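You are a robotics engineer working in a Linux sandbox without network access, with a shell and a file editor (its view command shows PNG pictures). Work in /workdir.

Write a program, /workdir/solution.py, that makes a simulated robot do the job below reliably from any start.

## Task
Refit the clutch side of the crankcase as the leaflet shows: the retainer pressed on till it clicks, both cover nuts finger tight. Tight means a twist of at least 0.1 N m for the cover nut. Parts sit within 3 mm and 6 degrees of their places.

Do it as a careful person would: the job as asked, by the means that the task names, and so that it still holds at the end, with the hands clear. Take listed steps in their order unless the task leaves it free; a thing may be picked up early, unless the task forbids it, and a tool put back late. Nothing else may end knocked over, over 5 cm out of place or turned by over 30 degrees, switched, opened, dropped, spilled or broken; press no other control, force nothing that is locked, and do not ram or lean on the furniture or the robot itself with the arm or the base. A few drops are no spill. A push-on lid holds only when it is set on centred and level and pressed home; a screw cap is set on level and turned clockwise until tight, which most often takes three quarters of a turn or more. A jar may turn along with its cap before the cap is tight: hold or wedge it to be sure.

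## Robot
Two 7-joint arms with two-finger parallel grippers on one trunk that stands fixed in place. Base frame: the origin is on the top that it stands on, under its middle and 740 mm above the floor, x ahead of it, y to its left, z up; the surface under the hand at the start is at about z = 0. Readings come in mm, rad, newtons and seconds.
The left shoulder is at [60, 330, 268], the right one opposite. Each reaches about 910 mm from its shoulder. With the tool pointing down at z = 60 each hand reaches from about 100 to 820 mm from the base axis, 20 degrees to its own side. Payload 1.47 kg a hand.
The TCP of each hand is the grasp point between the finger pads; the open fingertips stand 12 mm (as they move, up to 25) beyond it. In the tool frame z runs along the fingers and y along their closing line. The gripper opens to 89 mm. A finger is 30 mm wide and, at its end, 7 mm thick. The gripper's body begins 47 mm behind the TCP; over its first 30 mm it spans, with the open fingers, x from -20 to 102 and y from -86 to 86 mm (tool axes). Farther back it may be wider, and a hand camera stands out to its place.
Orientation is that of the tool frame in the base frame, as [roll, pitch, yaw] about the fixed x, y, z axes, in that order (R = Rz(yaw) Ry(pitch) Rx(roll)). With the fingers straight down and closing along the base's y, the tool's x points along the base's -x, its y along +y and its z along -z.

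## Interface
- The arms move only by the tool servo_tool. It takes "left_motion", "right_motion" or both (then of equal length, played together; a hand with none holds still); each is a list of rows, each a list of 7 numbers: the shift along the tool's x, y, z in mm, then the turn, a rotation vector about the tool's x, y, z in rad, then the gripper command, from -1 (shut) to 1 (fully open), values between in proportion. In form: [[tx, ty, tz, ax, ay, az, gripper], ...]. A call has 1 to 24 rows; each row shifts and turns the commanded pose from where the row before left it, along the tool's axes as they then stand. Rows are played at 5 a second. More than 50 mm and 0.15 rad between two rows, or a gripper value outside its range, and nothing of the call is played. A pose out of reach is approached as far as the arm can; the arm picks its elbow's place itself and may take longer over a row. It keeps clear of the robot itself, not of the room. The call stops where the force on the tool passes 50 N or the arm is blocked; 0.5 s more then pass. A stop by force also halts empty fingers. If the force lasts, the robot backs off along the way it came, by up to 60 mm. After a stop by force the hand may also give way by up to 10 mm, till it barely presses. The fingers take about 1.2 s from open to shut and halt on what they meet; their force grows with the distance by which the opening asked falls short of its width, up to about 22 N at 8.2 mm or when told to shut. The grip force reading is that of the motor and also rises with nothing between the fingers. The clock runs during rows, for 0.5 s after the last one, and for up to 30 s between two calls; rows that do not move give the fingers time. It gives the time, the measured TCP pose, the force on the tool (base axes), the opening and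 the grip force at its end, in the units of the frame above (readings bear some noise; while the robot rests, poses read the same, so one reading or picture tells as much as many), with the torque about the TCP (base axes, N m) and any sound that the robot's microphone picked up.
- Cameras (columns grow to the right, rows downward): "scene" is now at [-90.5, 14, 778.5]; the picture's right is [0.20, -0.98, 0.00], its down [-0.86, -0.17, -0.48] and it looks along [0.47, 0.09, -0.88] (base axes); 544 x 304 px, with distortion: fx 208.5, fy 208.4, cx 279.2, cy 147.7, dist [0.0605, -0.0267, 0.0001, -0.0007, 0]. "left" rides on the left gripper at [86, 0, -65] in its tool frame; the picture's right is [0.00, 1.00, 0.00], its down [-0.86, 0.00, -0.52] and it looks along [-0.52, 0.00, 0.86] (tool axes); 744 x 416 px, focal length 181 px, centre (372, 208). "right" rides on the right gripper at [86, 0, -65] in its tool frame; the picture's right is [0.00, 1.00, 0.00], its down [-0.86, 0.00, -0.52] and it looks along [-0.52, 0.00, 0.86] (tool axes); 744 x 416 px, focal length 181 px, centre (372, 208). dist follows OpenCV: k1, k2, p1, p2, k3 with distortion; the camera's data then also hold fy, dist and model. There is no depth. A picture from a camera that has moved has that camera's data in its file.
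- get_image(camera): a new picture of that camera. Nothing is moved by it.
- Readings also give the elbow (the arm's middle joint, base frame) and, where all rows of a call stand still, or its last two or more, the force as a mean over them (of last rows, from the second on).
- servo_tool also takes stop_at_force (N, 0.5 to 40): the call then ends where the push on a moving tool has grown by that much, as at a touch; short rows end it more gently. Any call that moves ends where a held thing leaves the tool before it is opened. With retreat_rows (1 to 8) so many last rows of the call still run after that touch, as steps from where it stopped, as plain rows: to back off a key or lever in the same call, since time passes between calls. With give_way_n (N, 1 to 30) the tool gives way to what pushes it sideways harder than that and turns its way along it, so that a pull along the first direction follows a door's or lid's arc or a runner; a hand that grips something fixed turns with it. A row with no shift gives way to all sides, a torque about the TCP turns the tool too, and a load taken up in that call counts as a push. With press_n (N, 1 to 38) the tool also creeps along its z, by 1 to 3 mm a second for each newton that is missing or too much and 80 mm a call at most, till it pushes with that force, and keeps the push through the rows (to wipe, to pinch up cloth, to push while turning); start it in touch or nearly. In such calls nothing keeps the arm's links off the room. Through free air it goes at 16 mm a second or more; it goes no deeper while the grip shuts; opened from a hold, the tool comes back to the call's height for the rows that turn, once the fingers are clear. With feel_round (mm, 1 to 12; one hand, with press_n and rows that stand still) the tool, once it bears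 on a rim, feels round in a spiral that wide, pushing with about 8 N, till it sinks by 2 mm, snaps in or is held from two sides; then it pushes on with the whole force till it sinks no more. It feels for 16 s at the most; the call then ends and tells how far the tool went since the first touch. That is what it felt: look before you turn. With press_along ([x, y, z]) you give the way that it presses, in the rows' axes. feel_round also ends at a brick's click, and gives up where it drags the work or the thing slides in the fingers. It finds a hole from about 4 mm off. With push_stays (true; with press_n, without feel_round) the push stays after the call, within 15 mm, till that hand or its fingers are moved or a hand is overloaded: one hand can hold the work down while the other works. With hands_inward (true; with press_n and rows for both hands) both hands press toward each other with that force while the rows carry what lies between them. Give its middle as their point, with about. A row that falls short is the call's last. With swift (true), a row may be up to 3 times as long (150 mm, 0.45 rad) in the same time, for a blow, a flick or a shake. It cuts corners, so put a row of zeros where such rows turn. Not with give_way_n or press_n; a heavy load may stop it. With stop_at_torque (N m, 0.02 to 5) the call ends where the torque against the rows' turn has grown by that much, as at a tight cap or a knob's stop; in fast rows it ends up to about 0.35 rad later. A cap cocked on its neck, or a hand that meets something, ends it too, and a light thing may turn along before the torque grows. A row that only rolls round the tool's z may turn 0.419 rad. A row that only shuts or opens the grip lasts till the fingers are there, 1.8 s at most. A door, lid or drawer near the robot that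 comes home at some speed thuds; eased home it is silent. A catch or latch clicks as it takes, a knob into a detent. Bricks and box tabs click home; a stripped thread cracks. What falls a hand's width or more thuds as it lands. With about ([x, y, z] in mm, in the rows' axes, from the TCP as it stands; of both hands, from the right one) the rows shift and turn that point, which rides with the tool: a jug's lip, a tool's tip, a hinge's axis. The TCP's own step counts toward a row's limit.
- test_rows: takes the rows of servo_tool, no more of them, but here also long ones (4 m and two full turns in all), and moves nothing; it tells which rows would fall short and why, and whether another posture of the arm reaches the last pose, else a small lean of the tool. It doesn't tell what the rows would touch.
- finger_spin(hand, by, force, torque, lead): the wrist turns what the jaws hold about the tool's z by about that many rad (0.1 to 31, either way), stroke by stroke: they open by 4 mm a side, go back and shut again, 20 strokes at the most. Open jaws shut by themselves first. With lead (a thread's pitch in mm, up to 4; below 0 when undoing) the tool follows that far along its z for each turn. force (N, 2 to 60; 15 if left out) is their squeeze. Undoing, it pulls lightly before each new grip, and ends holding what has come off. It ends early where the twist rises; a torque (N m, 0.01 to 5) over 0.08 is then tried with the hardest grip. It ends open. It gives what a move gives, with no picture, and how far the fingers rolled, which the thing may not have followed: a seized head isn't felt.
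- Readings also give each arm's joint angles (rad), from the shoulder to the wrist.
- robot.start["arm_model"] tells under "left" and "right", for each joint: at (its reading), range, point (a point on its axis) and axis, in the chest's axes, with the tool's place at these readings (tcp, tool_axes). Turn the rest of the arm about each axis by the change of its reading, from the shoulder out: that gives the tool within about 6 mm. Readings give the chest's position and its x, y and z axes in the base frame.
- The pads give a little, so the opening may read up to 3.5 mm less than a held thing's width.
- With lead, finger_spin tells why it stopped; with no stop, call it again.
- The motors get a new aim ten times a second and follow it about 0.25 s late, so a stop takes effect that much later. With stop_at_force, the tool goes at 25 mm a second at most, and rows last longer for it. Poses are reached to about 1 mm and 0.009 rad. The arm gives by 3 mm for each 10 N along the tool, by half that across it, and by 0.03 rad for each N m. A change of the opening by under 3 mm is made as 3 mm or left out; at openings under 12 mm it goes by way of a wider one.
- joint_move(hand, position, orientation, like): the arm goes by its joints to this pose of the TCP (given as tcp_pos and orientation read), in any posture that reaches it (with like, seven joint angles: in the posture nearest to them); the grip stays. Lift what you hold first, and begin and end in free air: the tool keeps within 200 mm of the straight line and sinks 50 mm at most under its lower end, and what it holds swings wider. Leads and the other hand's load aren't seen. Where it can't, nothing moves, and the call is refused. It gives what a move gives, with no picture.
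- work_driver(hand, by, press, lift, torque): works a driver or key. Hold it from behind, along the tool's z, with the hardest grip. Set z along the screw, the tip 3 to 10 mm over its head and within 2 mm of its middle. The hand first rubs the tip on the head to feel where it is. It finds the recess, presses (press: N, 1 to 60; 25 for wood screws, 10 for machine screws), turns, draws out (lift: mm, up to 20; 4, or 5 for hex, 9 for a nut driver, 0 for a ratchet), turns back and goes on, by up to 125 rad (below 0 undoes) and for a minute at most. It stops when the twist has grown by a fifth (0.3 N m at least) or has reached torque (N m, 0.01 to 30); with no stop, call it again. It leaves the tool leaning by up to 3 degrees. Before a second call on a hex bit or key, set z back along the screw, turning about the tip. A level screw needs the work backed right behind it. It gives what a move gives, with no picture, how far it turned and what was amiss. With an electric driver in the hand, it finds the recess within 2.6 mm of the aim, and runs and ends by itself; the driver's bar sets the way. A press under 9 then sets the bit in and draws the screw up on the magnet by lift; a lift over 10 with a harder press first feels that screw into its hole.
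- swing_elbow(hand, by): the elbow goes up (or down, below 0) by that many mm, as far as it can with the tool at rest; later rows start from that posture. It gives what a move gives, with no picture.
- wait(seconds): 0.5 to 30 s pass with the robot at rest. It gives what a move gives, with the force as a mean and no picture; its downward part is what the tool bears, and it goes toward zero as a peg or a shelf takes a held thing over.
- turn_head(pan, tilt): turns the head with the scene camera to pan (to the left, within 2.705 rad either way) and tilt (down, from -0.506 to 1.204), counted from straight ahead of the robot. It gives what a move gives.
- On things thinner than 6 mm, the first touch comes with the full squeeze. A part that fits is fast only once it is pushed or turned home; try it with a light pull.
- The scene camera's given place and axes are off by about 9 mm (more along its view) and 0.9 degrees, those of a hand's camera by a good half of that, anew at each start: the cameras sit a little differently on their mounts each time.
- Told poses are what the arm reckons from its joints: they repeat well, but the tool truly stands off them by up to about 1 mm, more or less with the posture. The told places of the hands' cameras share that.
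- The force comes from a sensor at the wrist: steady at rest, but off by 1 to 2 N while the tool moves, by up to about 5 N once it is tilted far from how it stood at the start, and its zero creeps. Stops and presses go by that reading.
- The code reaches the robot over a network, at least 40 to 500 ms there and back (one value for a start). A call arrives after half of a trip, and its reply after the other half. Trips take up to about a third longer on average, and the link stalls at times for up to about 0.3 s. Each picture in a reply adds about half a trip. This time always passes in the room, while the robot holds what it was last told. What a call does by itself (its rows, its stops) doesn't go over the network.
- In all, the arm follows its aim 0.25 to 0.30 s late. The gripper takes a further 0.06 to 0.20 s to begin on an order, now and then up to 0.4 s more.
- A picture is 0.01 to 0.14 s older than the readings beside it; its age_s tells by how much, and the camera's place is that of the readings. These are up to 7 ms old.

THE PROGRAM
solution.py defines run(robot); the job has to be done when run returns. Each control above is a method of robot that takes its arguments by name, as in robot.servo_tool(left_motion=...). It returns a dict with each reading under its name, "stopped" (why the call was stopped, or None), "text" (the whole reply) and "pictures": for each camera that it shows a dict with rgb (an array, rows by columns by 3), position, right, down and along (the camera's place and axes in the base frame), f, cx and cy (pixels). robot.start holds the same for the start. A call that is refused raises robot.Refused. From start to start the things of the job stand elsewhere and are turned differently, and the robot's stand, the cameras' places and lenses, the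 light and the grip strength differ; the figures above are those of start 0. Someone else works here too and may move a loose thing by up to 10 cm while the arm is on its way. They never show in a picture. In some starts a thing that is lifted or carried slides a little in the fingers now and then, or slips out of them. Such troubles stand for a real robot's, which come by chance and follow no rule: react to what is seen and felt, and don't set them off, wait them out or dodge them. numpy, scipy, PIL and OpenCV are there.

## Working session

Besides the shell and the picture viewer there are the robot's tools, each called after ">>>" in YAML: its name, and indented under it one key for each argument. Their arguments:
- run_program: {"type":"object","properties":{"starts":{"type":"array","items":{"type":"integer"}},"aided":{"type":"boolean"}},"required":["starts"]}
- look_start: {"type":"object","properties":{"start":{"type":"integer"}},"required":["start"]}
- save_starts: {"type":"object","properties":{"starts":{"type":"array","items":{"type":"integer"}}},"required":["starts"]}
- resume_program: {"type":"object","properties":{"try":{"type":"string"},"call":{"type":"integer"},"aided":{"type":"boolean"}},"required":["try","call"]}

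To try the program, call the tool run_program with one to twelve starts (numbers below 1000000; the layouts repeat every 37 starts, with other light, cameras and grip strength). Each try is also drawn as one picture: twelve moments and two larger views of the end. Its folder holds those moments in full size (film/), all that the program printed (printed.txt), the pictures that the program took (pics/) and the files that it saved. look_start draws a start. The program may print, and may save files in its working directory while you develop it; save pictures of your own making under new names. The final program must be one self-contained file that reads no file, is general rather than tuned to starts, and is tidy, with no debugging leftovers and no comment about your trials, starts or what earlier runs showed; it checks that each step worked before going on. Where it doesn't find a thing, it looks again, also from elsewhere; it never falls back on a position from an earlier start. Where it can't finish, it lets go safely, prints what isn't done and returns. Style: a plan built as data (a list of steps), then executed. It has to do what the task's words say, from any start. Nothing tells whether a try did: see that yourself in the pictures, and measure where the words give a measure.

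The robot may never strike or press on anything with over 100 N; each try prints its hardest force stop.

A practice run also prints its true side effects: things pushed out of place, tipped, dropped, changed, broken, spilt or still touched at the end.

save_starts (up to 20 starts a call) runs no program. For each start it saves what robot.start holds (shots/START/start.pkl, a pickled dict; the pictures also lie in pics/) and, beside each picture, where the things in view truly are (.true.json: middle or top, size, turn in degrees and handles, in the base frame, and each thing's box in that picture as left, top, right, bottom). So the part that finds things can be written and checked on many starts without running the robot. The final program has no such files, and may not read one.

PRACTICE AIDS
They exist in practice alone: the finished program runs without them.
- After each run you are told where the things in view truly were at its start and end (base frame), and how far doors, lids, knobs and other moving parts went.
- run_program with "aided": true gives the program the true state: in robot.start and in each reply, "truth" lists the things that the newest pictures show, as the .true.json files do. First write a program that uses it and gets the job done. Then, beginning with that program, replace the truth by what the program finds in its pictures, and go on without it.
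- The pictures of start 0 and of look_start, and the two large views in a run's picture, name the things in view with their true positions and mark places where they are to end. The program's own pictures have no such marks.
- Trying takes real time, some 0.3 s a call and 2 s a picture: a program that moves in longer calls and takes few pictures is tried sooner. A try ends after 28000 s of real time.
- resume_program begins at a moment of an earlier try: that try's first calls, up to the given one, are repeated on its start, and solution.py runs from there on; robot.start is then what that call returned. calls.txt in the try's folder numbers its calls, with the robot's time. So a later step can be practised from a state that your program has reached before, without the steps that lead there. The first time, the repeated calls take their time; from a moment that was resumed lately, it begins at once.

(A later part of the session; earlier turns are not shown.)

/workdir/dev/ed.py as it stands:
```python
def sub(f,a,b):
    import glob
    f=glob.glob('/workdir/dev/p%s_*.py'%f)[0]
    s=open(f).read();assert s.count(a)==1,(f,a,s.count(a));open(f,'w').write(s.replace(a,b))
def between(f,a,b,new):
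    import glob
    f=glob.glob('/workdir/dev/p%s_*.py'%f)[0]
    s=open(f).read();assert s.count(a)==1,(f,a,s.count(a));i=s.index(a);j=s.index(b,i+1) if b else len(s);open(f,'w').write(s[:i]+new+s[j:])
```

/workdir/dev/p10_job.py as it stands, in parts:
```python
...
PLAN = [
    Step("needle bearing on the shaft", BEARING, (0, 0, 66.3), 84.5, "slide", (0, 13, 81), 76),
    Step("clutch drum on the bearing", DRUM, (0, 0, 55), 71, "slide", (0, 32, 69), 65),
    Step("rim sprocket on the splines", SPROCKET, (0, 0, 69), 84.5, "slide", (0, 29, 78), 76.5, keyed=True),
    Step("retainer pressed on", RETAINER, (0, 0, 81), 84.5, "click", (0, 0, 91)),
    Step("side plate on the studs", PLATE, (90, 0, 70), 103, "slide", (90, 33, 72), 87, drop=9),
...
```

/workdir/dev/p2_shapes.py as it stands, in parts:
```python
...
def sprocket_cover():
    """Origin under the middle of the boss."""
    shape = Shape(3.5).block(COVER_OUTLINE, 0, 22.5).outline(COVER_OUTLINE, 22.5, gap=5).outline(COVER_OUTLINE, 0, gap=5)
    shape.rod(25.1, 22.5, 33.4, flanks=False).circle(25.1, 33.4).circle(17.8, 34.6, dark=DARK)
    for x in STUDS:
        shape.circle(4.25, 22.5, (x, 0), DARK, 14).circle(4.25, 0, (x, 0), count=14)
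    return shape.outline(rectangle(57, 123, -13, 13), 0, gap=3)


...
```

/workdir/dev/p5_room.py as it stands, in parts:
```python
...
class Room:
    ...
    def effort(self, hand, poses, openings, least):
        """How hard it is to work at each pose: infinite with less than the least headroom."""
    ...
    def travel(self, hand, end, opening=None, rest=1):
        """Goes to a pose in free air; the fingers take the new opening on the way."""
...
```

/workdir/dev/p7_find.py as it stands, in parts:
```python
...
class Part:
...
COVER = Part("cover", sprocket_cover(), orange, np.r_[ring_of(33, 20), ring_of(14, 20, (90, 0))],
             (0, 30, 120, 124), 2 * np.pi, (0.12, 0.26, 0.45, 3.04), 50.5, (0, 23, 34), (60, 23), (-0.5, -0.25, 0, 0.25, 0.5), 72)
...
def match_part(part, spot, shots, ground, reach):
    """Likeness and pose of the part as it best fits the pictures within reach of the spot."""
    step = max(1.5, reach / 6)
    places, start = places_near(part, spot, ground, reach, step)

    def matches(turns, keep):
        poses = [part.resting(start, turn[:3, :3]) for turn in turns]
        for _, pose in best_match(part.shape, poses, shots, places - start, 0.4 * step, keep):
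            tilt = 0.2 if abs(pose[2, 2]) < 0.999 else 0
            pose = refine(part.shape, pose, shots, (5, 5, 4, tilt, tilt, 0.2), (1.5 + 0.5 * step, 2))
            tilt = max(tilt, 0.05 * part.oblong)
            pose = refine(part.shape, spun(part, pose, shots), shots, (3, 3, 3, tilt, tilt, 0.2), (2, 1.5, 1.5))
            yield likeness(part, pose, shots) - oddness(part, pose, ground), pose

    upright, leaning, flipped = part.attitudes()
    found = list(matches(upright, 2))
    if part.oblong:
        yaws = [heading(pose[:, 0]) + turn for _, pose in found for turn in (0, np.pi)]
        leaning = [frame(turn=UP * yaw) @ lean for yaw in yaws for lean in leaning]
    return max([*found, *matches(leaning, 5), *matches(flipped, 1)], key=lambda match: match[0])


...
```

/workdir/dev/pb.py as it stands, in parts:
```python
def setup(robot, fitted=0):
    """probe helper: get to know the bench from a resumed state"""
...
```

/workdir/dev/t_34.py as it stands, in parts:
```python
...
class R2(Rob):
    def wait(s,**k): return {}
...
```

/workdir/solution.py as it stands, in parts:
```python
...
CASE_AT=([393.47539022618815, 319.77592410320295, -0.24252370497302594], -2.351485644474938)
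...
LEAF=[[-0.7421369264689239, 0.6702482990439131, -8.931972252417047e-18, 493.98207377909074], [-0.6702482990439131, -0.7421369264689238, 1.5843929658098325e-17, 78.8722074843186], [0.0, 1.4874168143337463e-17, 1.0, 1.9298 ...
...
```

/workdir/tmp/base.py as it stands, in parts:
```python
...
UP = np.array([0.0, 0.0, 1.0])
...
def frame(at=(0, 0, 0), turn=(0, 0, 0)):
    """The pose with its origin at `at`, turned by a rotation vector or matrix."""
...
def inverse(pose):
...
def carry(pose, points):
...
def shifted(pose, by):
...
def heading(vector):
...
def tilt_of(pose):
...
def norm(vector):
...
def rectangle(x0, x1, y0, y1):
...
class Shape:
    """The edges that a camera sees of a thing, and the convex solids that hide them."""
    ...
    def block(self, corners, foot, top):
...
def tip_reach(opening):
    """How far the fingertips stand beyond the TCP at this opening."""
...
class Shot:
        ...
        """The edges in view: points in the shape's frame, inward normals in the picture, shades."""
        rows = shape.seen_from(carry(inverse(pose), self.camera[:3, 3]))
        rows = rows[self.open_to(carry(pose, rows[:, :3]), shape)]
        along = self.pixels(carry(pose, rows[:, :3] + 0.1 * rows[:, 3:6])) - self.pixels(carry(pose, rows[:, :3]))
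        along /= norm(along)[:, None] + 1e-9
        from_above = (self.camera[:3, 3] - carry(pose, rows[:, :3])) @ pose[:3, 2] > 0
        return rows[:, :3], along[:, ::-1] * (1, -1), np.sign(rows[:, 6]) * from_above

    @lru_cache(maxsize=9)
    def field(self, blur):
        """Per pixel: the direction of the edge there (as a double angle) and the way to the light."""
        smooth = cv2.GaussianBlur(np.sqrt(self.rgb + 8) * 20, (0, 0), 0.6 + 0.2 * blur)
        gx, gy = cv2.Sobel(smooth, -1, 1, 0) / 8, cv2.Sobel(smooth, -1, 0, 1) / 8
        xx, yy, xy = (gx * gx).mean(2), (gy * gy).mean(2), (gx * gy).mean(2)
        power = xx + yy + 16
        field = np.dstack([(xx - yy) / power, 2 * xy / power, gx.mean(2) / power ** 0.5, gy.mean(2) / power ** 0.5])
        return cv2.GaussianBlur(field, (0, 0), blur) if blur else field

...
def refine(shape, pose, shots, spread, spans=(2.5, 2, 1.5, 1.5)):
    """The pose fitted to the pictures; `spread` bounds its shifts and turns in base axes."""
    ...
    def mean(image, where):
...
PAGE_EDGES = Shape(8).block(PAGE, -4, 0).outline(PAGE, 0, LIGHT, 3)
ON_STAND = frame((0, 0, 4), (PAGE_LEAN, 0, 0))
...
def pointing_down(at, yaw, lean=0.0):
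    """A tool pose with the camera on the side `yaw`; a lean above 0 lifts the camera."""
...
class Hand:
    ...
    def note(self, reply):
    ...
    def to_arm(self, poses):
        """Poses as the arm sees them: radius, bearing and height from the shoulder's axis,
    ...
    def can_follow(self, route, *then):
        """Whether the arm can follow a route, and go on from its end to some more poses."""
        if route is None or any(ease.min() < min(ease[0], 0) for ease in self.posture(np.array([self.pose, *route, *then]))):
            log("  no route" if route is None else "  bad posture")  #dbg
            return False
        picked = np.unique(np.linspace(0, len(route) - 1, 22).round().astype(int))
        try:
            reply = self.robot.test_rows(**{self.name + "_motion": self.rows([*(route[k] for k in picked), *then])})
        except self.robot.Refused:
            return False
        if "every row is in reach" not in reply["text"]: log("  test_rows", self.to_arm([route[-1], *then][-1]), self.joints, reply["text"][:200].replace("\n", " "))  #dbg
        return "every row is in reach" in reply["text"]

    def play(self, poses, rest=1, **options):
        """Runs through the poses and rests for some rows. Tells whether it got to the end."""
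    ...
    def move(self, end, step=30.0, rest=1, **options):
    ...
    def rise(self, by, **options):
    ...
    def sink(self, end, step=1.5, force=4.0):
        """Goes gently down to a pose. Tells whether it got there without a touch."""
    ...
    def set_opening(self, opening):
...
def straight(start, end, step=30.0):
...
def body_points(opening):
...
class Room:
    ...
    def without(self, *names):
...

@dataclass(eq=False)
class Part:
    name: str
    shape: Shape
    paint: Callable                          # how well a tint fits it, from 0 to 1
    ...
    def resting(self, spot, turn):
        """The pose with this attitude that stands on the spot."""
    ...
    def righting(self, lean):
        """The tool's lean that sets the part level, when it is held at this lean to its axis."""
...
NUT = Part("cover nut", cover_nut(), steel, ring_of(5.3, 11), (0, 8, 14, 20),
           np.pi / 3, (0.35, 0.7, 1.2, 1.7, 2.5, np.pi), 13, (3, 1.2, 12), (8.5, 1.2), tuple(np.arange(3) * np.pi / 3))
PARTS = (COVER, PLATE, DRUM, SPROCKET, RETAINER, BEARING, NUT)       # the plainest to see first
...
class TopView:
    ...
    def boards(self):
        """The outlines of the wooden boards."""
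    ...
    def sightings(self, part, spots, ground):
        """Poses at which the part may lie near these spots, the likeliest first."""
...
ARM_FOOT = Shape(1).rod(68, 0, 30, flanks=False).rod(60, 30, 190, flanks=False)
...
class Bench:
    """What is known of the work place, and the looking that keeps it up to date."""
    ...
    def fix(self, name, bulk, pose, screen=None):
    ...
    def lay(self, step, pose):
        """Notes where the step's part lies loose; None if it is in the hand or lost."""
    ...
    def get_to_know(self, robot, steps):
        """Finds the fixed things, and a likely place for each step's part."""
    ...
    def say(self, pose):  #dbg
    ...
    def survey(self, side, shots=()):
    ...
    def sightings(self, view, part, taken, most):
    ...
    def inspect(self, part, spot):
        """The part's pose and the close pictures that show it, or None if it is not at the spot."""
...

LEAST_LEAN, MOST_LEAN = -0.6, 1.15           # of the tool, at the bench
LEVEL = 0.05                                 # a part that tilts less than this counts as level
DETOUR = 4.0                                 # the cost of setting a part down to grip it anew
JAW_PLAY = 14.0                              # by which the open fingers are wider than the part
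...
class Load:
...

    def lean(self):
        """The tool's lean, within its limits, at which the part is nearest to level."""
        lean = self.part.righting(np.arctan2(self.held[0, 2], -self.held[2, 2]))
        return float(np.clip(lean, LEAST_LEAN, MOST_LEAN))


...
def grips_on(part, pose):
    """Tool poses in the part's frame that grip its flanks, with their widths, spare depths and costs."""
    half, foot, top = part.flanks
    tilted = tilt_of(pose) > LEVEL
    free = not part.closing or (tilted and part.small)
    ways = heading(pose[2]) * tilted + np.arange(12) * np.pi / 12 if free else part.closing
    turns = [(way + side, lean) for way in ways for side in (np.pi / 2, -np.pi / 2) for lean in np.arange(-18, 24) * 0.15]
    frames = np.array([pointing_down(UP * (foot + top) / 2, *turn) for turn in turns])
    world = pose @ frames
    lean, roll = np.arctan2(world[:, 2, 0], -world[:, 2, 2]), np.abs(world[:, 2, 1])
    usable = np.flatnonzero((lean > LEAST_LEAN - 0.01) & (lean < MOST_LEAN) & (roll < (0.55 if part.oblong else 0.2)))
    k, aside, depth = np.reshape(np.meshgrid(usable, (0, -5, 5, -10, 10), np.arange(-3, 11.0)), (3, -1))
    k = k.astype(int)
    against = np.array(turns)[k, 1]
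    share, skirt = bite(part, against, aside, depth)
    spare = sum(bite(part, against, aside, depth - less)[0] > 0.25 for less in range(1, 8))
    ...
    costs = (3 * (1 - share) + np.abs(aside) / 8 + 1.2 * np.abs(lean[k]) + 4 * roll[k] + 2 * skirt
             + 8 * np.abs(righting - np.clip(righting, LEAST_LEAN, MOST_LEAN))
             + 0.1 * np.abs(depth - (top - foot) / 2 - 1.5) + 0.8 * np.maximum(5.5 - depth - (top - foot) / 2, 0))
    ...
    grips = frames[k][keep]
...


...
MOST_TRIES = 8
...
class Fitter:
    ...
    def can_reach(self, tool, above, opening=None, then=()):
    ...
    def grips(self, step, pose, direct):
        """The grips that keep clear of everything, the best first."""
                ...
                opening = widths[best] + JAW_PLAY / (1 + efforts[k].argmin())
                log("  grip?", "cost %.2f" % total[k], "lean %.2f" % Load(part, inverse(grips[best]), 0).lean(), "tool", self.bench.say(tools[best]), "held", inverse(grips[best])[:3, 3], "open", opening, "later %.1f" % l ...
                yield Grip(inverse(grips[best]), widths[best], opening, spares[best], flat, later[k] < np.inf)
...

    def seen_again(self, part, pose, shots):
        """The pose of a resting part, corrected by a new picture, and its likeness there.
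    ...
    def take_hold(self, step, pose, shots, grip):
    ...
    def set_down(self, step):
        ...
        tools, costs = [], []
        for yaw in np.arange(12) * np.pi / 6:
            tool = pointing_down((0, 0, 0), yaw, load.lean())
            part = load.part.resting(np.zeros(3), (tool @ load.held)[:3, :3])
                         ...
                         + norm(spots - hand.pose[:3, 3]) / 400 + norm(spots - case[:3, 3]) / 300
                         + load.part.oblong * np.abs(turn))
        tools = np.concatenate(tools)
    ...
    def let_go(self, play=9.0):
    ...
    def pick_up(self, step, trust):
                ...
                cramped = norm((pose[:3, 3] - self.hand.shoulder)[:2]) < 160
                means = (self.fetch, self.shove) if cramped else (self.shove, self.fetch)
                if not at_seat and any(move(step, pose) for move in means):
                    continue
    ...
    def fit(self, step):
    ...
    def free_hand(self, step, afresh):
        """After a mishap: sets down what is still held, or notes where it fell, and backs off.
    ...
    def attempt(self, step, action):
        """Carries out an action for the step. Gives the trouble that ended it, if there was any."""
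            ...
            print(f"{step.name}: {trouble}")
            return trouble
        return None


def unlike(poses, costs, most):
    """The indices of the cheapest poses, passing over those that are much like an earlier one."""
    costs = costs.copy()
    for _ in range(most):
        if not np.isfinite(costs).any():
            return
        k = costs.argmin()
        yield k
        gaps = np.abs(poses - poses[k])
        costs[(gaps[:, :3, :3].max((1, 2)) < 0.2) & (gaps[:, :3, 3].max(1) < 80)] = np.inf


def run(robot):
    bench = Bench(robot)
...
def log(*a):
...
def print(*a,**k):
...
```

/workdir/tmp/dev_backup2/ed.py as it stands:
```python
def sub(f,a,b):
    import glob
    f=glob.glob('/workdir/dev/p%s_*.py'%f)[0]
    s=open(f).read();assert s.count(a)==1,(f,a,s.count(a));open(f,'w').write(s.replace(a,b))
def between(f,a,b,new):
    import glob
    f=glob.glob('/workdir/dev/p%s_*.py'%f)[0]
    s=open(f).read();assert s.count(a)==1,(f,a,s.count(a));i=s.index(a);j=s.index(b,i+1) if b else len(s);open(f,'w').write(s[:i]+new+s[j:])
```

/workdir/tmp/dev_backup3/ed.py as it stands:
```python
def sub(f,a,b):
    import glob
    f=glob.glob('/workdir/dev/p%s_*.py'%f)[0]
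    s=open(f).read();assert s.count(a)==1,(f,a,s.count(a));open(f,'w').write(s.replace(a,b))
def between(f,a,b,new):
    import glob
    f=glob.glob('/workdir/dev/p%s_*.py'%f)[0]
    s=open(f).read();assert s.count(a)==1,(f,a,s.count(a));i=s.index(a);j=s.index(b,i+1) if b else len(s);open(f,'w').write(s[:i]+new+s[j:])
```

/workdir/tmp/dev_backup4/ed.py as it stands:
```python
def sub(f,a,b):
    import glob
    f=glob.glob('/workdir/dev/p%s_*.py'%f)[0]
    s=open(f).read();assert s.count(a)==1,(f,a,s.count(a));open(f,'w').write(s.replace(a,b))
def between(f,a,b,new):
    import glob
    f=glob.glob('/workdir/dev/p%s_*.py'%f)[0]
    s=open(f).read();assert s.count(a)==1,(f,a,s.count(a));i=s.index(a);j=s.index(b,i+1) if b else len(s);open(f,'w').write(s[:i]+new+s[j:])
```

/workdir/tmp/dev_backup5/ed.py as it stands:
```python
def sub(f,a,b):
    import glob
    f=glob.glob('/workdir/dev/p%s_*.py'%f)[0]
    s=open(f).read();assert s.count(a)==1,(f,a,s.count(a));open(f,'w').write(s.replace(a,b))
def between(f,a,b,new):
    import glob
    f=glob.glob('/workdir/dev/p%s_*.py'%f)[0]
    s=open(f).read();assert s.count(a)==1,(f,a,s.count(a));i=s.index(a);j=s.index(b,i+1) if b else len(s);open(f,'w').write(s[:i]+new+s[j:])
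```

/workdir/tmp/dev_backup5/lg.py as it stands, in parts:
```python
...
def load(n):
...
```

```bash
cd /workdir/dev; export OMP_NUM_THREADS=1; python - <<'E'
from ed import *
sub(2,'rectangle(57, 123, -13, 13)','rectangle(55, 125, -13.3, 13.3)')
sub(7,'''    def matches(turns, keep):''','''    def matches(turns, keep, slack=0.0):''')
sub(7,'''            tilt = 0.2 if abs(pose[2, 2]) < 0.999 else 0
            pose = refine(part.shape, pose, shots, (5, 5, 4, tilt, tilt, 0.2), (1.5 + 0.5 * step, 2))
            tilt = max(tilt, 0.05 * part.oblong)
''','''            pose = refine(part.shape, pose, shots, (5, 5, 4, slack, slack, 0.2), (1.5 + 0.5 * step, 2))
            tilt = max(slack, 0.05 * part.oblong)
''')
sub(7,'*matches(leaning, 5), *matches(flipped, 1)]','*matches(leaning, 5, 0.2), *matches(flipped, 1 + part.oblong)]')
E
python t_fc2.py; for r in 74 81 82; do awk '$2>500 && $2<530' ../runs/038_start$r/calls.txt | grep get_image | head -3; done; awk '$2>280 && $2<380' ../runs/037_start80/calls.txt | grep get_image | tr '\n' ';'; grep -a -A16 "STEP clutch" ../runs/037_start80/debug.txt | grep -av "raise\|grip?" | cut -c1-130 | head -40
```

```text
  wide 3 0.56 174.2052483727515
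  one 0.5188425238783422
038_start74 0.61 [450.68 136.52  33.56] 175.6310284151378 [-4.23 -1.11] -1.6350030195095329 [np.float64(0.63), np.float64(0.67)] 6.933009147644043
  wide 3 0.67 174.07449274209725
  one 0.4982071519413195
038_start81 0.55 [530.52 159.34  33.1 ] 176.1729162536369 [-3.71 -0.95] -1.8815367820144573 [np.float64(0.6), np.float64(0.6)] 7.583637714385986
  wide 3 0.64 174.01007741094213
  one 0.5468598664070952
038_start82 0.58 [469.34 112.38  38.07] 174.20096813145287 [-5.79 -0.3 ] 1.9551032812999196 [np.float64(0.67), np.float64(0.57)] 7.439537286758423
263 502.5 s get_image
266 505.5 s get_image
269 508.5 s get_image
281 510.4 s get_image
285 519.4 s get_image
288 527.9 s get_image
281 502.8 s get_image
284 521.0 s get_image
128 280.8 s get_image;137 295.6 s get_image;140 300.2 s get_image;143 307.8 s get_image;146 310.9 s get_image;149 314.2 s get_image;153 322.7 s get_image;157 331.5 s get_image;160 338.6 s get_image;165 347.0 s get_image;175 370.1 s get_image;178 375.5 s get_image;181 378.7 s get_image;STEP clutch drum on the bearing 256
  inspect clutch drum 0.79 0.79 [  -0.9 -195.2   -0.3] tilt 0.0 yaw -179.5
  inspect clutch drum 0.68 0.51 [  -1.  -195.1   -0. ] tilt 0.0 yaw -179.5
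  again [0.1  0.01 0.  ] 0.58
  shut 58.0 [0.23 0.64 0.61] [-0.2  0.2  0. ]
  again [ 0.1 -0.5  0. ] 0.38
  held [-0.47  0.07 22.57]
  DROP 9 10 [ -0.6  -0.2 100.7] tilt 0.4 yaw -179.9 287
!! clutch drum on the bearing: TEST DROP
STEP clutch drum on the bearing 291
  inspect clutch drum 0.26 0.26 [ 2.9  1.7 61.8] tilt 0.0 yaw 149.3
  inspect clutch drum 0.25 0.36 [ 0.5  3.2 98.9] tilt 140.7 yaw -57.2
  inspect clutch drum 0.49 0.66 [  46.1 -137.4   21. ] tilt 180.0 yaw 116.1
  inspect clutch drum 0.47 0.39 [  45.6 -136.6   22.5] tilt 180.0 yaw 134.5
  again [ 0.4   0.29 -0.87] 0.13
  shut 58.3 [1.08 0.9  1.7 ] [ 2.  -0.3  5.3]
  again [ 0.11  0.49 -0.16] 0.04
  held [-2.88 -0.18 11.03]
  set down [-120.  -137.2   31. ] tilt 82.0 yaw -169.7 stopped in row 12 (left hand): the force on the tool changed by as much as 
  inspect clutch drum 0.02 0.02 [-119.1 -140.5   26.5] tilt 0.0 yaw -175.8
  inspect clutch drum 0.51 0.62 [-109.9 -199.2   26.1] tilt 180.0 yaw -173.8
  inspect clutch drum 0.5 0.42 [-109.9 -199.3   25.8] tilt 180.0 yaw 143.4
--
STEP clutch drum on the bearing 704
  inspect clutch drum 0.02 0.02 [-110.4 -155.7    4.5] tilt 0.0 yaw 170.5
  inspect clutch drum 0.56 0.67 [-112.   -97.1   26. ] tilt 180.0 yaw 151.7
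  inspect clutch drum 0.5 0.4 [-112.   -97.2   25.9] tilt 180.0 yaw 107.8
  again [ 0.   -0.02 -0.39] 0.25
  shut 59.7 [0.16 0.65 0.38] [-1.   0.7 -0.1]
  again [ 0.05 -0.05  0.22] 0.14
  held [-4.33  0.02  7.49]
  set down [-119.6 -136.1   30.5] tilt 80.7 yaw -163.1 stopped in row 12 (left hand): the force on the tool changed by as much as 
  inspect clutch drum 0.02 0.06 [-122.3 -167.3   42.1] tilt 55.2 yaw 140.5
  inspect clutch drum 0.48 0.59 [ -99.8 -194.8   26.1] tilt 180.0 yaw 140.9
  inspect clutch drum 0.54 0.57 [ -99.8 -194.7   25.7] tilt 180.0 yaw 170.2
  again [-0.01  0.08 -0.47] 0.3
--
STEP clutch drum on the bearing 1107
  inspect clutch drum 0.05 0.09 [-106.1 -161.6   47.9] tilt 55.8 yaw 171.7
  inspect clutch drum 0.47 0.58 [ -99.5 -193.8   25.9] tilt 180.0 yaw 95.1
```

```bash
cd /workdir/dev; export OMP_NUM_THREADS=1; cat > ../tmp/pr7.py <<'E'
def run(robot):
    b, f = setup(robot, 5); h = b.hand; step = PLAN[5]
    def truth():
        r = robot.get_image(camera=h.name); r2 = robot.get_image(camera="scene")
        for x in (r, r2):
            for t in x.get("truth", []) if isinstance(x.get("truth"), list) else [x.get("truth")]:
                if "cover" in str(t) and "nut" not in str(t)[:40]: return str(t)[:260]
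    found = b.inspect(COVER, np.array([420., 110, 17])) or b.inspect(COVER, np.array([440., 105, 17]))
    print(truth())
    pose = found[0]; print(b.say(pose))
    yaw = heading(-pose[:, 0]); nose = carry(pose, (-63, 0, 11)); p0 = np.arctan2(pose[2, 0], -norm(pose[:2, 0])) % (2 * np.pi)
    def cover(pitch):
        c = frame(turn=UP * yaw) @ frame(turn=(0, -pitch, 0))
        return shifted(c, np.r_[(nose - carry(c, (-63, 0, 11)))[:2], -carry(c, COVER.corners)[:, 2].min()])
    def tool(pitch, side, lean):
        return pointing_down(carry(cover(pitch), (113, 0, 11)), yaw + np.pi * (side > 0), lean) @ frame((0, 0, 4 - tip_reach(54)))
    print("p0", p0, b.say(cover(p0)))
    for side, lean in ((1, -0.3), (-1, 0.3), (1, -0.45), (-1, 0.45), (1, 0), (-1, 0)):
        way = np.array([tool(p, side, lean) for p in np.linspace(p0, np.pi / 2, 15)])
        print(side, lean, b.room.effort(h, way, [70], 0).round(1), h.to_arm(way[0]))
    side, lean = min(((1, -0.3), (-1, 0.3)), key=lambda s: b.room.effort(h, tool(p0, *s)[None], [70], -2)[0])
    t0 = tool(p0, side, lean)
    b.room.travel(h, shifted(t0, 45 * UP), 72, rest=2)
    print(h.sink(shifted(t0, 8 * UP), 4, 5), h.sink(t0), h.pose[2, 3] - t0[2, 3]); h.set_opening(0)
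    h.note(robot.wait(seconds=0.5)); print("shut", h.opening, h.force)
    ps = np.linspace(p0, np.pi / 2, 16)
    for k in range(3):
        way = [tool(p, side, lean) for p in ps[1 + 5 * k:6 + 5 * k]]
        print(h.play(way, 2, stop_at_force=12)); h.note(robot.wait(seconds=0.5))
        print(np.degrees(ps[5 + 5 * k]), h.opening, h.force, h.reply["left_torque"], "plan middle", carry(cover(ps[5 + 5 * k]), COVER.middle), truth())
    h.rise(25, step=5); h.note(robot.wait(seconds=0.5)); print("lifted", h.opening, h.force, h.reply["left_torque"], truth())
E
python probe2.py 038_start74 ../tmp/pr7.py; python - <<'E'
import numpy as np,sys
sys.path.insert(0,'/workdir/dev')
from p10_job import *
print(carry(frame((450.25,136.55,37.4),UP*0),COVER.middle))
exec(open('/workdir/tmp/const_038_start74.txt').read())
c=frame(CASE_AT[0],UP*CASE_AT[1]);print(carry(c@frame((86,170,12),UP*np.radians(3.5)),COVER.middle))
E
```

```text
2099 lines
[393.65 319.48  -0.25] -135.3933269485857 [618.68 204.74   0.61]
[486.2  137.65  54.1 ]
[428.61626965 110.56103499  28.44736202]
```

>>> resume_program:
  try: "038_start74"
  call: 269
  aided: true

```text
start 74: the program ran to its end; ended at 568 s after 31 calls; force stops 0; side effects: cs cover is still touched; picture: runs/045_start74/film.png
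truly, at the start (base frame, mm): needle bearing middle [210.0, 331.0, 7.0], turned -91.0 degrees; clutch drum middle [252.0, 455.0, 13.0], turned -125.0 degrees; rim sprocket middle [525.0, 255.0, 4.0], turned 107.0 degrees; steel side plate middle [180.0, 151.0, 23.0], turned -148.0 degrees; sprocket cover middle [302.0, 41.0, 18.0], turned -155.0 degrees; push-on retainer middle [610.0, 530.0, 15.0], turned 158.0 degrees; cover nut middle [279.0, 397.0, 6.0], turned -136.0 degrees; clutch leaflet middle [688.0, 138.0, 133.0], turned -135.0 degrees; square parts board middle [576.0, 444.0, 8.0], turned -150.0 degrees
truly, at the end (base frame, mm): clutch drum middle [395.0, 319.0, 68.0], turned -135.0 degrees; rim sprocket middle [396.0, 320.0, 73.0], turned 106.0 degrees; steel side plate middle [331.0, 255.0, 71.0], turned -135.0 degrees; sprocket cover middle [524.0, 216.0, 142.0], turned -132.0 degrees; push-on retainer middle [395.0, 320.0, 86.0], turned 132.0 degrees; cover nut middle [279.0, 397.0, 6.0], turned -136.0 degrees; cover nut middle [132.0, -93.0, 6.0], turned 39.0 degrees; clutch leaflet middle [694.0, 135.0, 133.0], turned -134.0 degrees; square parts board middle [576.0, 444.0, 8.0], turned -150.0 degrees; narrow parts board middle [143.0, 127.0, 11.0], turned -149.0 degrees
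{'name': 'sprocket cover', 'centre': [428.0, 112.0, 16.0], 'size': [198.0, 98.0, 35.0], 'yaw': -132.0, 'tilt': 174, 'foot_top_z': [-12.0, 44.0]}
[ 87.7 170.3  36. ] tilt 174.4 yaw 2.7
p0 3.2257481396607535 [ 87.7 170.8  35.6] tilt 175.2 yaw 2.7
1 -0.3 [0.2 0.2 0.2 0.2 0.2 0.2 0.2 0.2 0.2 0.2 0.2 0.2 0.2 0.2 0.3] [418.63  -0.73  32.31  -1.59   0.     0.3 ]
-1 0.3 [0.2 0.2 0.2 0.2 0.1 0.1 0.1 0.1 0.1 0.1 0.1 0.1 0.1 0.1 0.1] [418.63  -0.73  32.31   1.56   0.     0.3 ]
1 -0.45 [0.2 0.2 0.2 0.2 0.2 0.2 0.2 0.2 0.2 0.2 0.2 0.2 0.2 0.2 0.2] [418.6   -0.74  31.32  -1.58   0.     0.45]
-1 0.45 [0.2 0.2 0.2 0.2 0.1 0.1 0.1 0.1 0.1 0.1 0.1 0.1 0.1 0.1 0.1] [418.6   -0.74  31.32   1.56   0.     0.45]
1 0 [0.2 0.2 0.2 0.2 0.2 0.2 0.2 0.2 0.2 0.2 0.2 0.2 0.2 0.2 0.3] [418.75  -0.72  33.13  -1.6    0.     0.  ]
-1 0 [0.2 0.2 0.2 0.1 0.1 0.1 0.1 0.1 0.1 0.1 0.1 0.1 0.1 0.1 0.1] [418.75  -0.72  33.13   1.54   0.     0.  ]
True True -0.5099673088687808
shut 56.4 [-0.2 -0.3 -0.3]
True
153.21450278315868 55.6 [-0.2 -0.3 -1.7] [0.04, -0.04, -0.03] plan middle [431.93 117.07  49.81] {'name': 'sprocket cover', 'centre': [433.0, 118.0, 53.0], 'size': [198.0, 98.0, 35.0], 'yaw': -132.0, 'tilt': 151, 'foot_top_z': [-11.0, 117.0]}
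True
121.60725139157933 54.7 [-0.3 -0.4 -2.1] [0.02, 0.0, -0.02] plan middle [455.12 142.19  87.4 ] {'name': 'sprocket cover', 'centre': [468.0, 155.0, 106.0], 'size': [198.0, 98.0, 35.0], 'yaw': -132.0, 'tilt': 134, 'foot_top_z': [22.0, 189.0]}
True
90.0 54.1 [-0.2 -0.5 -2.2] [0.05, 0.01, -0.01] plan middle [489.73 179.67  99.05] {'name': 'sprocket cover', 'centre': [524.0, 216.0, 117.0], 'size': [198.0, 98.0, 35.0], 'yaw': -132.0, 'tilt': 122, 'foot_top_z': [24.0, 210.0]}
lifted 54.1 [-0.2 -0.3 -2.2] [0.02, 0.01, -0.01] {'name': 'sprocket cover', 'centre': [524.0, 216.0, 142.0], 'size': [198.0, 98.0, 35.0], 'yaw': -132.0, 'tilt': 122, 'foot_top_z': [49.0, 235.0]}
```

```bash
cd /workdir/dev; export OMP_NUM_THREADS=1; cat > fix13.py <<'E'
from ed import *
sub(9,'''LEAST_LEAN, MOST_LEAN = -0.6, 1.15           # of the tool, at the bench
''','''EASY_LEANS = -0.6, 1.15                      # the least and the most of the tool, at the bench
FAR_LEANS = -0.78, 1.42                      # likewise, for a part that needs them
''')
between(9,'''    def lean(self):''','''

@dataclass(eq=False)
class Grip''','''    def leans(self):
        """Leans of the tool at which the part can be set down, each with the tilt that it leaves."""
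        level = self.part.righting(np.arctan2(self.held[0, 2], -self.held[2, 2]))
        easy, far = np.clip(level, *EASY_LEANS), np.clip(level, *FAR_LEANS)
        tool = pointing_down((0, 0, 0), 0, far)
        lowest = carry(tool @ self.held, self.part.corners)[:, 2].min()
        needed = abs(level - easy) > 0.7 and carry(tool, body_points(self.width))[:, 2].min() > lowest + 5
        return [(lean, abs(level - lean)) for lean in ([easy, far] if needed else [easy])]
''')
sub(9,'''(lean > LEAST_LEAN - 0.01) & (lean < MOST_LEAN) & (roll < (0.55 if part.oblong else 0.2)))''','''(lean > FAR_LEANS[0]) & (lean < EASY_LEANS[1]) & (roll < (0.55 if part.oblong else 0.2)))''')
sub(9,'np.clip(righting, LEAST_LEAN, MOST_LEAN))','np.clip(righting, *EASY_LEANS))')
sub(9,'''@lru_cache
def touches():''','''def turnovers(pose):
    """Ways for the tool to turn the upturned cover over. Lifted by its tail, it swings nose down between
    the pads; the tool tips it on past the upright, and lays it down in an arc about its nose."""
    place = frame(carry(pose, (113, 0, 11)), UP * heading(-pose[:, 0]))
    arc = [(176 * np.cos(pitch) - 22, 176 * np.sin(pitch) - 2, 1.2) for pitch in np.linspace(1.1, 0.2, 10)]
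    for side, lean in ((1, -0.3), (-1, 0.3), (1, 0), (-1, 0.6)):
        corners = [place @ pointing_down((ahead, 0, up), np.pi * (side > 0), lean + side * tip) @ frame(-18 * UP)
                   for ahead, up, tip in [(0, 0, 0), (35, 185, 0), (35, 185, 1.2), *arc]]
        yield np.array(corners[:1] + [tool for a, b in zip(corners, corners[1:]) for tool in straight(a, b, 20)])


@lru_cache
def touches():''')
sub(4,'np.linspace(0, len(route) - 1, 22)','np.linspace(0, len(route) - 1, 24 - len(then))')
sub(10,'''"lean %.2f" % Load(part, inverse(grips[best]), 0).lean(), ''','''"leans", np.ravel(Load(part, inverse(grips[best]), widths[best]).leans()), ''')
sub(10,'''        for yaw in np.arange(12) * np.pi / 6:
            tool = pointing_down((0, 0, 0), yaw, load.lean())''','''        for yaw, (lean, tilt) in product(np.arange(12) * np.pi / 6, load.leans()):
            tool = pointing_down((0, 0, 0), yaw, lean)''')
sub(10,'''                         + load.part.oblong * np.abs(turn))''','''                         + load.part.oblong * np.abs(turn) + 15 * tilt)''')
sub(10,'''    def seen_again(''','''    def turn_over(self, step, pose):
        """Turns the cover right side up if it has fallen on its back."""
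        if step.part is not COVER or tilt_of(pose) < 2:
            return False
        hand, room, width, opening = self.hand, self.room.without(step), 57, 72
        ways = [(room.effort(hand, way, [opening], 0).mean(), way) for way in turnovers(pose)]
        for effort, way in sorted(ways, key=lambda way: way[0]):
            log("  turn over?", effort)  #dbg
            if np.isfinite(effort) and self.can_reach(way[0], 35, opening, then=way[::-5][::-1]):
                self.take_hold(step, pose, [], Grip(inverse(way[0]) @ pose, width, opening, 5, False, False))
                self.bench.lay(step, COVER.resting(carry(pose, COVER.middle) * (1, 1, 0), UP * heading(-pose[:, 0])))
                hand.load = None
                if not hand.play(way[1:], stop_at_force=12):
                    hand.sink(shifted(hand.pose, -hand.pose[2, 3] * UP), 2.5)
                log("  turned", hand.opening, hand.force, hand.reply["stopped"])  #dbg
                self.let_go(2 * JAW_PLAY)
                return True
        return False

    def seen_again(''')
sub(10,'''(self.fetch, self.shove) if cramped else (self.shove, self.fetch)
                if not at_seat and any(move(step, pose) for move in means):''','''(self.fetch, self.shove) if cramped else (self.shove, self.fetch)
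                if not at_seat and any(move(step, pose) for move in (self.turn_over, *means)):''')
sub(10,'''def run(robot):
    bench = Bench(robot)
    try:
        bench.get_to_know(robot, PLAN)
    except (Mishap, robot.Refused) as trouble:
        print(f"Nothing is fitted: {trouble}")
        return
    fitter = Fitter(robot, bench)
    tries = fitter.tries
    while waiting := [step for step in PLAN if step not in fitter.fitted]:
        step = waiting[0]
        if tries[step] >= MOST_TRIES:
            break
        tries[step] += 1
        log("STEP", step.name, round(fitter.hand.reply["time"]))  #dbg
        if trouble := fitter.attempt(step, lambda: fitter.fit(step)):
            fitter.attempt(step, lambda: fitter.free_hand(step, afresh=tries[step] > 1))
            tries[step] += 3 * isinstance(trouble, Lost)
    bench.hand.rise(100)
    log("END", round(fitter.hand.reply["time"]), "mem", __import__("resource").getrusage(0).ru_maxrss // 1024, "cpu", round(__import__("time").process_time()))  #dbg
''','''def run(robot):
    bench = Bench(robot)
    try:
        bench.get_to_know(robot, PLAN)
    except (Mishap, robot.Refused) as trouble:
        print(f"Nothing is fitted: {trouble}")
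        return
    waiting = Fitter(robot, bench).work_through(PLAN)
    log("END", round(bench.hand.reply["time"]), "mem", __import__("resource").getrusage(0).ru_maxrss // 1024, "cpu", round(__import__("time").process_time()))  #dbg
''')
sub(10,'''            return trouble
        return None
''','''            return trouble
        return None

    def work_through(self, plan):
        """Fits the parts in their order, each with a few tries. Gives the steps that are not done."""
        while waiting := [step for step in plan if step not in self.fitted]:
            step = waiting[0]
            if self.tries[step] >= MOST_TRIES:
                break
            self.tries[step] += 1
            log("STEP", step.name, round(self.hand.reply["time"]))  #dbg
            if trouble := self.attempt(step, lambda: self.fit(step)):
                self.attempt(step, lambda: self.free_hand(step, afresh=self.tries[step] > 1))
                self.tries[step] += 3 * isinstance(trouble, Lost)
        self.hand.rise(100)
        return waiting
''')
E
python fix13.py; python build.py ../tmp/base.py
cat >> pb.py <<'E'
def go_on(robot, fitted, last, where):
    """probe helper: fits steps fitted..last-1; the first one's part is near `where` (case frame)"""
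    b, f = setup(robot, fitted); h = b.hand
    h.load = None; h.rise(40)
    b.screens.update({e.name: (ARM_FOOT, frame(e.shoulder * (1, 1, 0))) for e in b.hands}, leaflet=(PAGE_EDGES, np.array(LEAF) @ ON_STAND))
    b.view = b.survey(1)
    for k, outline in enumerate(b.view.boards()):
        b.fix(("board", k), Shape(1).block(outline, 0, 10), np.eye(4))
    for part in PARTS:
        waiting = [s for s in PLAN[fitted:] if s.part is part]
        for s, pose in zip(waiting, b.sightings(b.view, part, b.room, 7 if part is NUT else 1 if part.oblong else 3) if waiting else []):
            b.lay(s, pose); log("seen", s.name, b.say(pose))
    if where: b.lay(PLAN[fitted], b.case @ frame(where))
    print([s.name for s in f.work_through(PLAN[:last])], round(h.reply["time"]))
E
echo 'def run(robot): go_on(robot, 5, 6, None)' > ../tmp/pr8.py; python probe2.py 038_start74 ../tmp/pr8.py
```

```text
2137 lines
2137 lines
```

>>> resume_program:
  try: "038_start74"
  call: 269

```text
start 74: the program ran to its end; ended at 690 s after 73 calls; force stops 0; side effects: none; picture: runs/046_start74/film.png
truly, at the start (base frame, mm): needle bearing middle [210.0, 331.0, 7.0], turned -91.0 degrees; clutch drum middle [252.0, 455.0, 13.0], turned -125.0 degrees; rim sprocket middle [525.0, 255.0, 4.0], turned 107.0 degrees; steel side plate middle [180.0, 151.0, 23.0], turned -148.0 degrees; sprocket cover middle [302.0, 41.0, 18.0], turned -155.0 degrees; push-on retainer middle [610.0, 530.0, 15.0], turned 158.0 degrees; cover nut middle [279.0, 397.0, 6.0], turned -136.0 degrees; clutch leaflet middle [688.0, 138.0, 133.0], turned -135.0 degrees; square parts board middle [576.0, 444.0, 8.0], turned -150.0 degrees
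truly, at the end (base frame, mm): sprocket cover middle [370.0, 294.0, 89.0], turned -135.0 degrees; cover nut middle [279.0, 397.0, 6.0], turned -136.0 degrees; cover nut middle [132.0, -93.0, 6.0], turned 39.0 degrees; narrow parts board middle [143.0, 127.0, 11.0], turned -149.0 degrees; square parts board middle [576.0, 444.0, 8.0], turned -150.0 degrees; clutch leaflet middle [694.0, 135.0, 133.0], turned -134.0 degrees
[] 690
```

```bash
cd /workdir; ls; ls dev; wc -l dev/p*.py; cat dev/probe2.py; cat dev/pb.py; cat dev/sm.sh
```

```text
dev
pics
runs
shots
solution.py
start0
tmp
__pycache__
ba0.py
base.py
build.py
data.py
dimfit.py
dv.py
e1.py
e2.py
e3.py
e4.py
e5.py
e6.py
ed.py
ex.py
fitcase.py
fitparts.py
fix1.py
fix10.py
fix11.py
fix12.py
fix13.py
fix2.py
fix3.py
fix4.py
fix5.py
fix6.py
fix7.py
fix8.py
fix9.py
fx.py
lg.py
mont.py
off.py
p10_job.py
p1_geom.py
p2_shapes.py
p3_vision.py
p4_hand.py
p5_room.py
p6_look.py
p7_find.py
p8_bench.py
p9_grip.py
pb.py
probe.py
probe2.py
sm.sh
t1.py
t_34.py
t_arm.py
t_cache.py
t_case.py
t_close.py
t_comb.py
t_common.py
t_dims.py
t_elbow.py
t_false.py
t_fc.py
t_fc2.py
t_fc3.py
t_g.py
t_g2.py
t_h.py
t_h2.py
t_h3.py
t_h4.py
t_h5.py
t_hover.py
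t_hv.py
t_hv2.py
t_hv3.py
t_hv4.py
t_layout.py
t_ly.py
t_map.py
t_merit.py
t_one.py
t_pad.py
t_pdims.py
t_plan.py
t_r.py
t_reg.py
t_spr.py
t_spr2.py
t_start.py
t_survey.py
t_v.py
t_w.py
t_w2.py
t_w3.py
t_w4.py
util.py
v0.py
vw.py
   502 dev/p10_job.py
   172 dev/p1_geom.py
   112 dev/p2_shapes.py
   293 dev/p3_vision.py
   217 dev/p4_hand.py
   142 dev/p5_room.py
    48 dev/p6_look.py
   246 dev/p7_find.py
   228 dev/p8_bench.py
   153 dev/p9_grip.py
    29 dev/pb.py
     4 dev/probe.py
    15 dev/probe2.py
  2161 total
"""probe2.py run file: solution.py = debug build + constants of that run + pb.py + the file's run()"""
import sys,subprocess,os,pickle
from vw import *
from p10_job import *
run=sys.argv[1];cache='/workdir/tmp/const_%s.txt'%run
if not os.path.exists(cache):
    S=shots(run);eye=S[-1].hand.eye;grey=S[-1].hand.grey
    for x in S[:3]: x.hand.eye=eye
    case=max(map(find_crankcase,S[:3]),key=lambda m:m[0])[1];case=refine(CASE,case,S[:3],(3,3,0,0,0,.02))
    for x in S[:3]: x.hand.grey=grey
    leaf=find_leaflet(case,S[:3])[1]
    open(cache,'w').write('CASE_AT=%r\nEYE=%r\nGREY=%r\nLEAF=%r\nGREEN=%r\n'%((case[:3,3].tolist(),float(heading(case[:,0]))),eye.tolist(),np.array(grey).tolist(),leaf.tolist(),np.array(bench_tint(case,S[:3])).tolist()))
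    print(case[:3,3],np.degrees(heading(case[:,0])),leaf[:3,3])
subprocess.run(['python','build.py','/workdir/tmp/base.py'],cwd='/workdir/dev')
open('/workdir/solution.py','w').write(open('/workdir/tmp/base.py').read()+'\n'+open(cache).read()+open('/workdir/dev/pb.py').read()+'\n'+open(sys.argv[2]).read())
def setup(robot, fitted=0):
    """probe helper: get to know the bench from a resumed state"""
    robot.start.update(robot.wait(seconds=0.5))
    robot.start["arm_model"] = {"left": {"point": [0, [60, 330, 0]]}, "right": {"point": [0, [60, -330, 0]]}}
    b = Bench(robot); h = b.hand = b.worker = b.hands[0]; b.helper = b.hands[1]
    b.case = frame(CASE_AT[0], UP * CASE_AT[1]); h.eye = np.array(EYE); h.grey = np.array(GREY)
    h.wall = b.helper.wall = b.case @ frame((0, 500, 0)); b.room.put("wall", WALL, h.wall)
    b.fix("case", crankcase_bulk(), b.case, CASE)
    b.room.put("leaflet", leaflet_bulk(), np.array(LEAF))
    b.green = np.array(GREEN)
    f = Fitter(robot, b)
    for st in PLAN[:fitted]:
        f.fitted[st] = b.case @ frame(st.seat); b.fix(st, st.part.shape, f.fitted[st], st.part.shape)
    b.work_with(h); h.asked = h.opening
    return b, f
def go_on(robot, fitted, last, where):
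    """probe helper: fits steps fitted..last-1; the first one's part is near `where` (case frame)"""
    b, f = setup(robot, fitted); h = b.hand
    h.load = None; h.rise(40)
    b.screens.update({e.name: (ARM_FOOT, frame(e.shoulder * (1, 1, 0))) for e in b.hands}, leaflet=(PAGE_EDGES, np.array(LEAF) @ ON_STAND))
    b.view = b.survey(1)
    for k, outline in enumerate(b.view.boards()):
        b.fix(("board", k), Shape(1).block(outline, 0, 10), np.eye(4))
    for part in PARTS:
        waiting = [s for s in PLAN[fitted:] if s.part is part]
        for s, pose in zip(waiting, b.sightings(b.view, part, b.room, 7 if part is NUT else 1 if part.oblong else 3) if waiting else []):
            b.lay(s, pose); log("seen", s.name, b.say(pose))
    if where: b.lay(PLAN[fitted], b.case @ frame(where))
    print([s.name for s in f.work_through(PLAN[:last])], round(h.reply["time"]))
#!/bin/bash
# short summary of a batch: sm.sh 020
cd /workdir/runs; for d in $1_*; do s=${d#*start}; echo "== $d L$((s%37)) $(grep END $d/debug.txt) :: $(grep '^!!' $d/debug.txt | cut -c4-110 | tr '\n' '|')"; done
```

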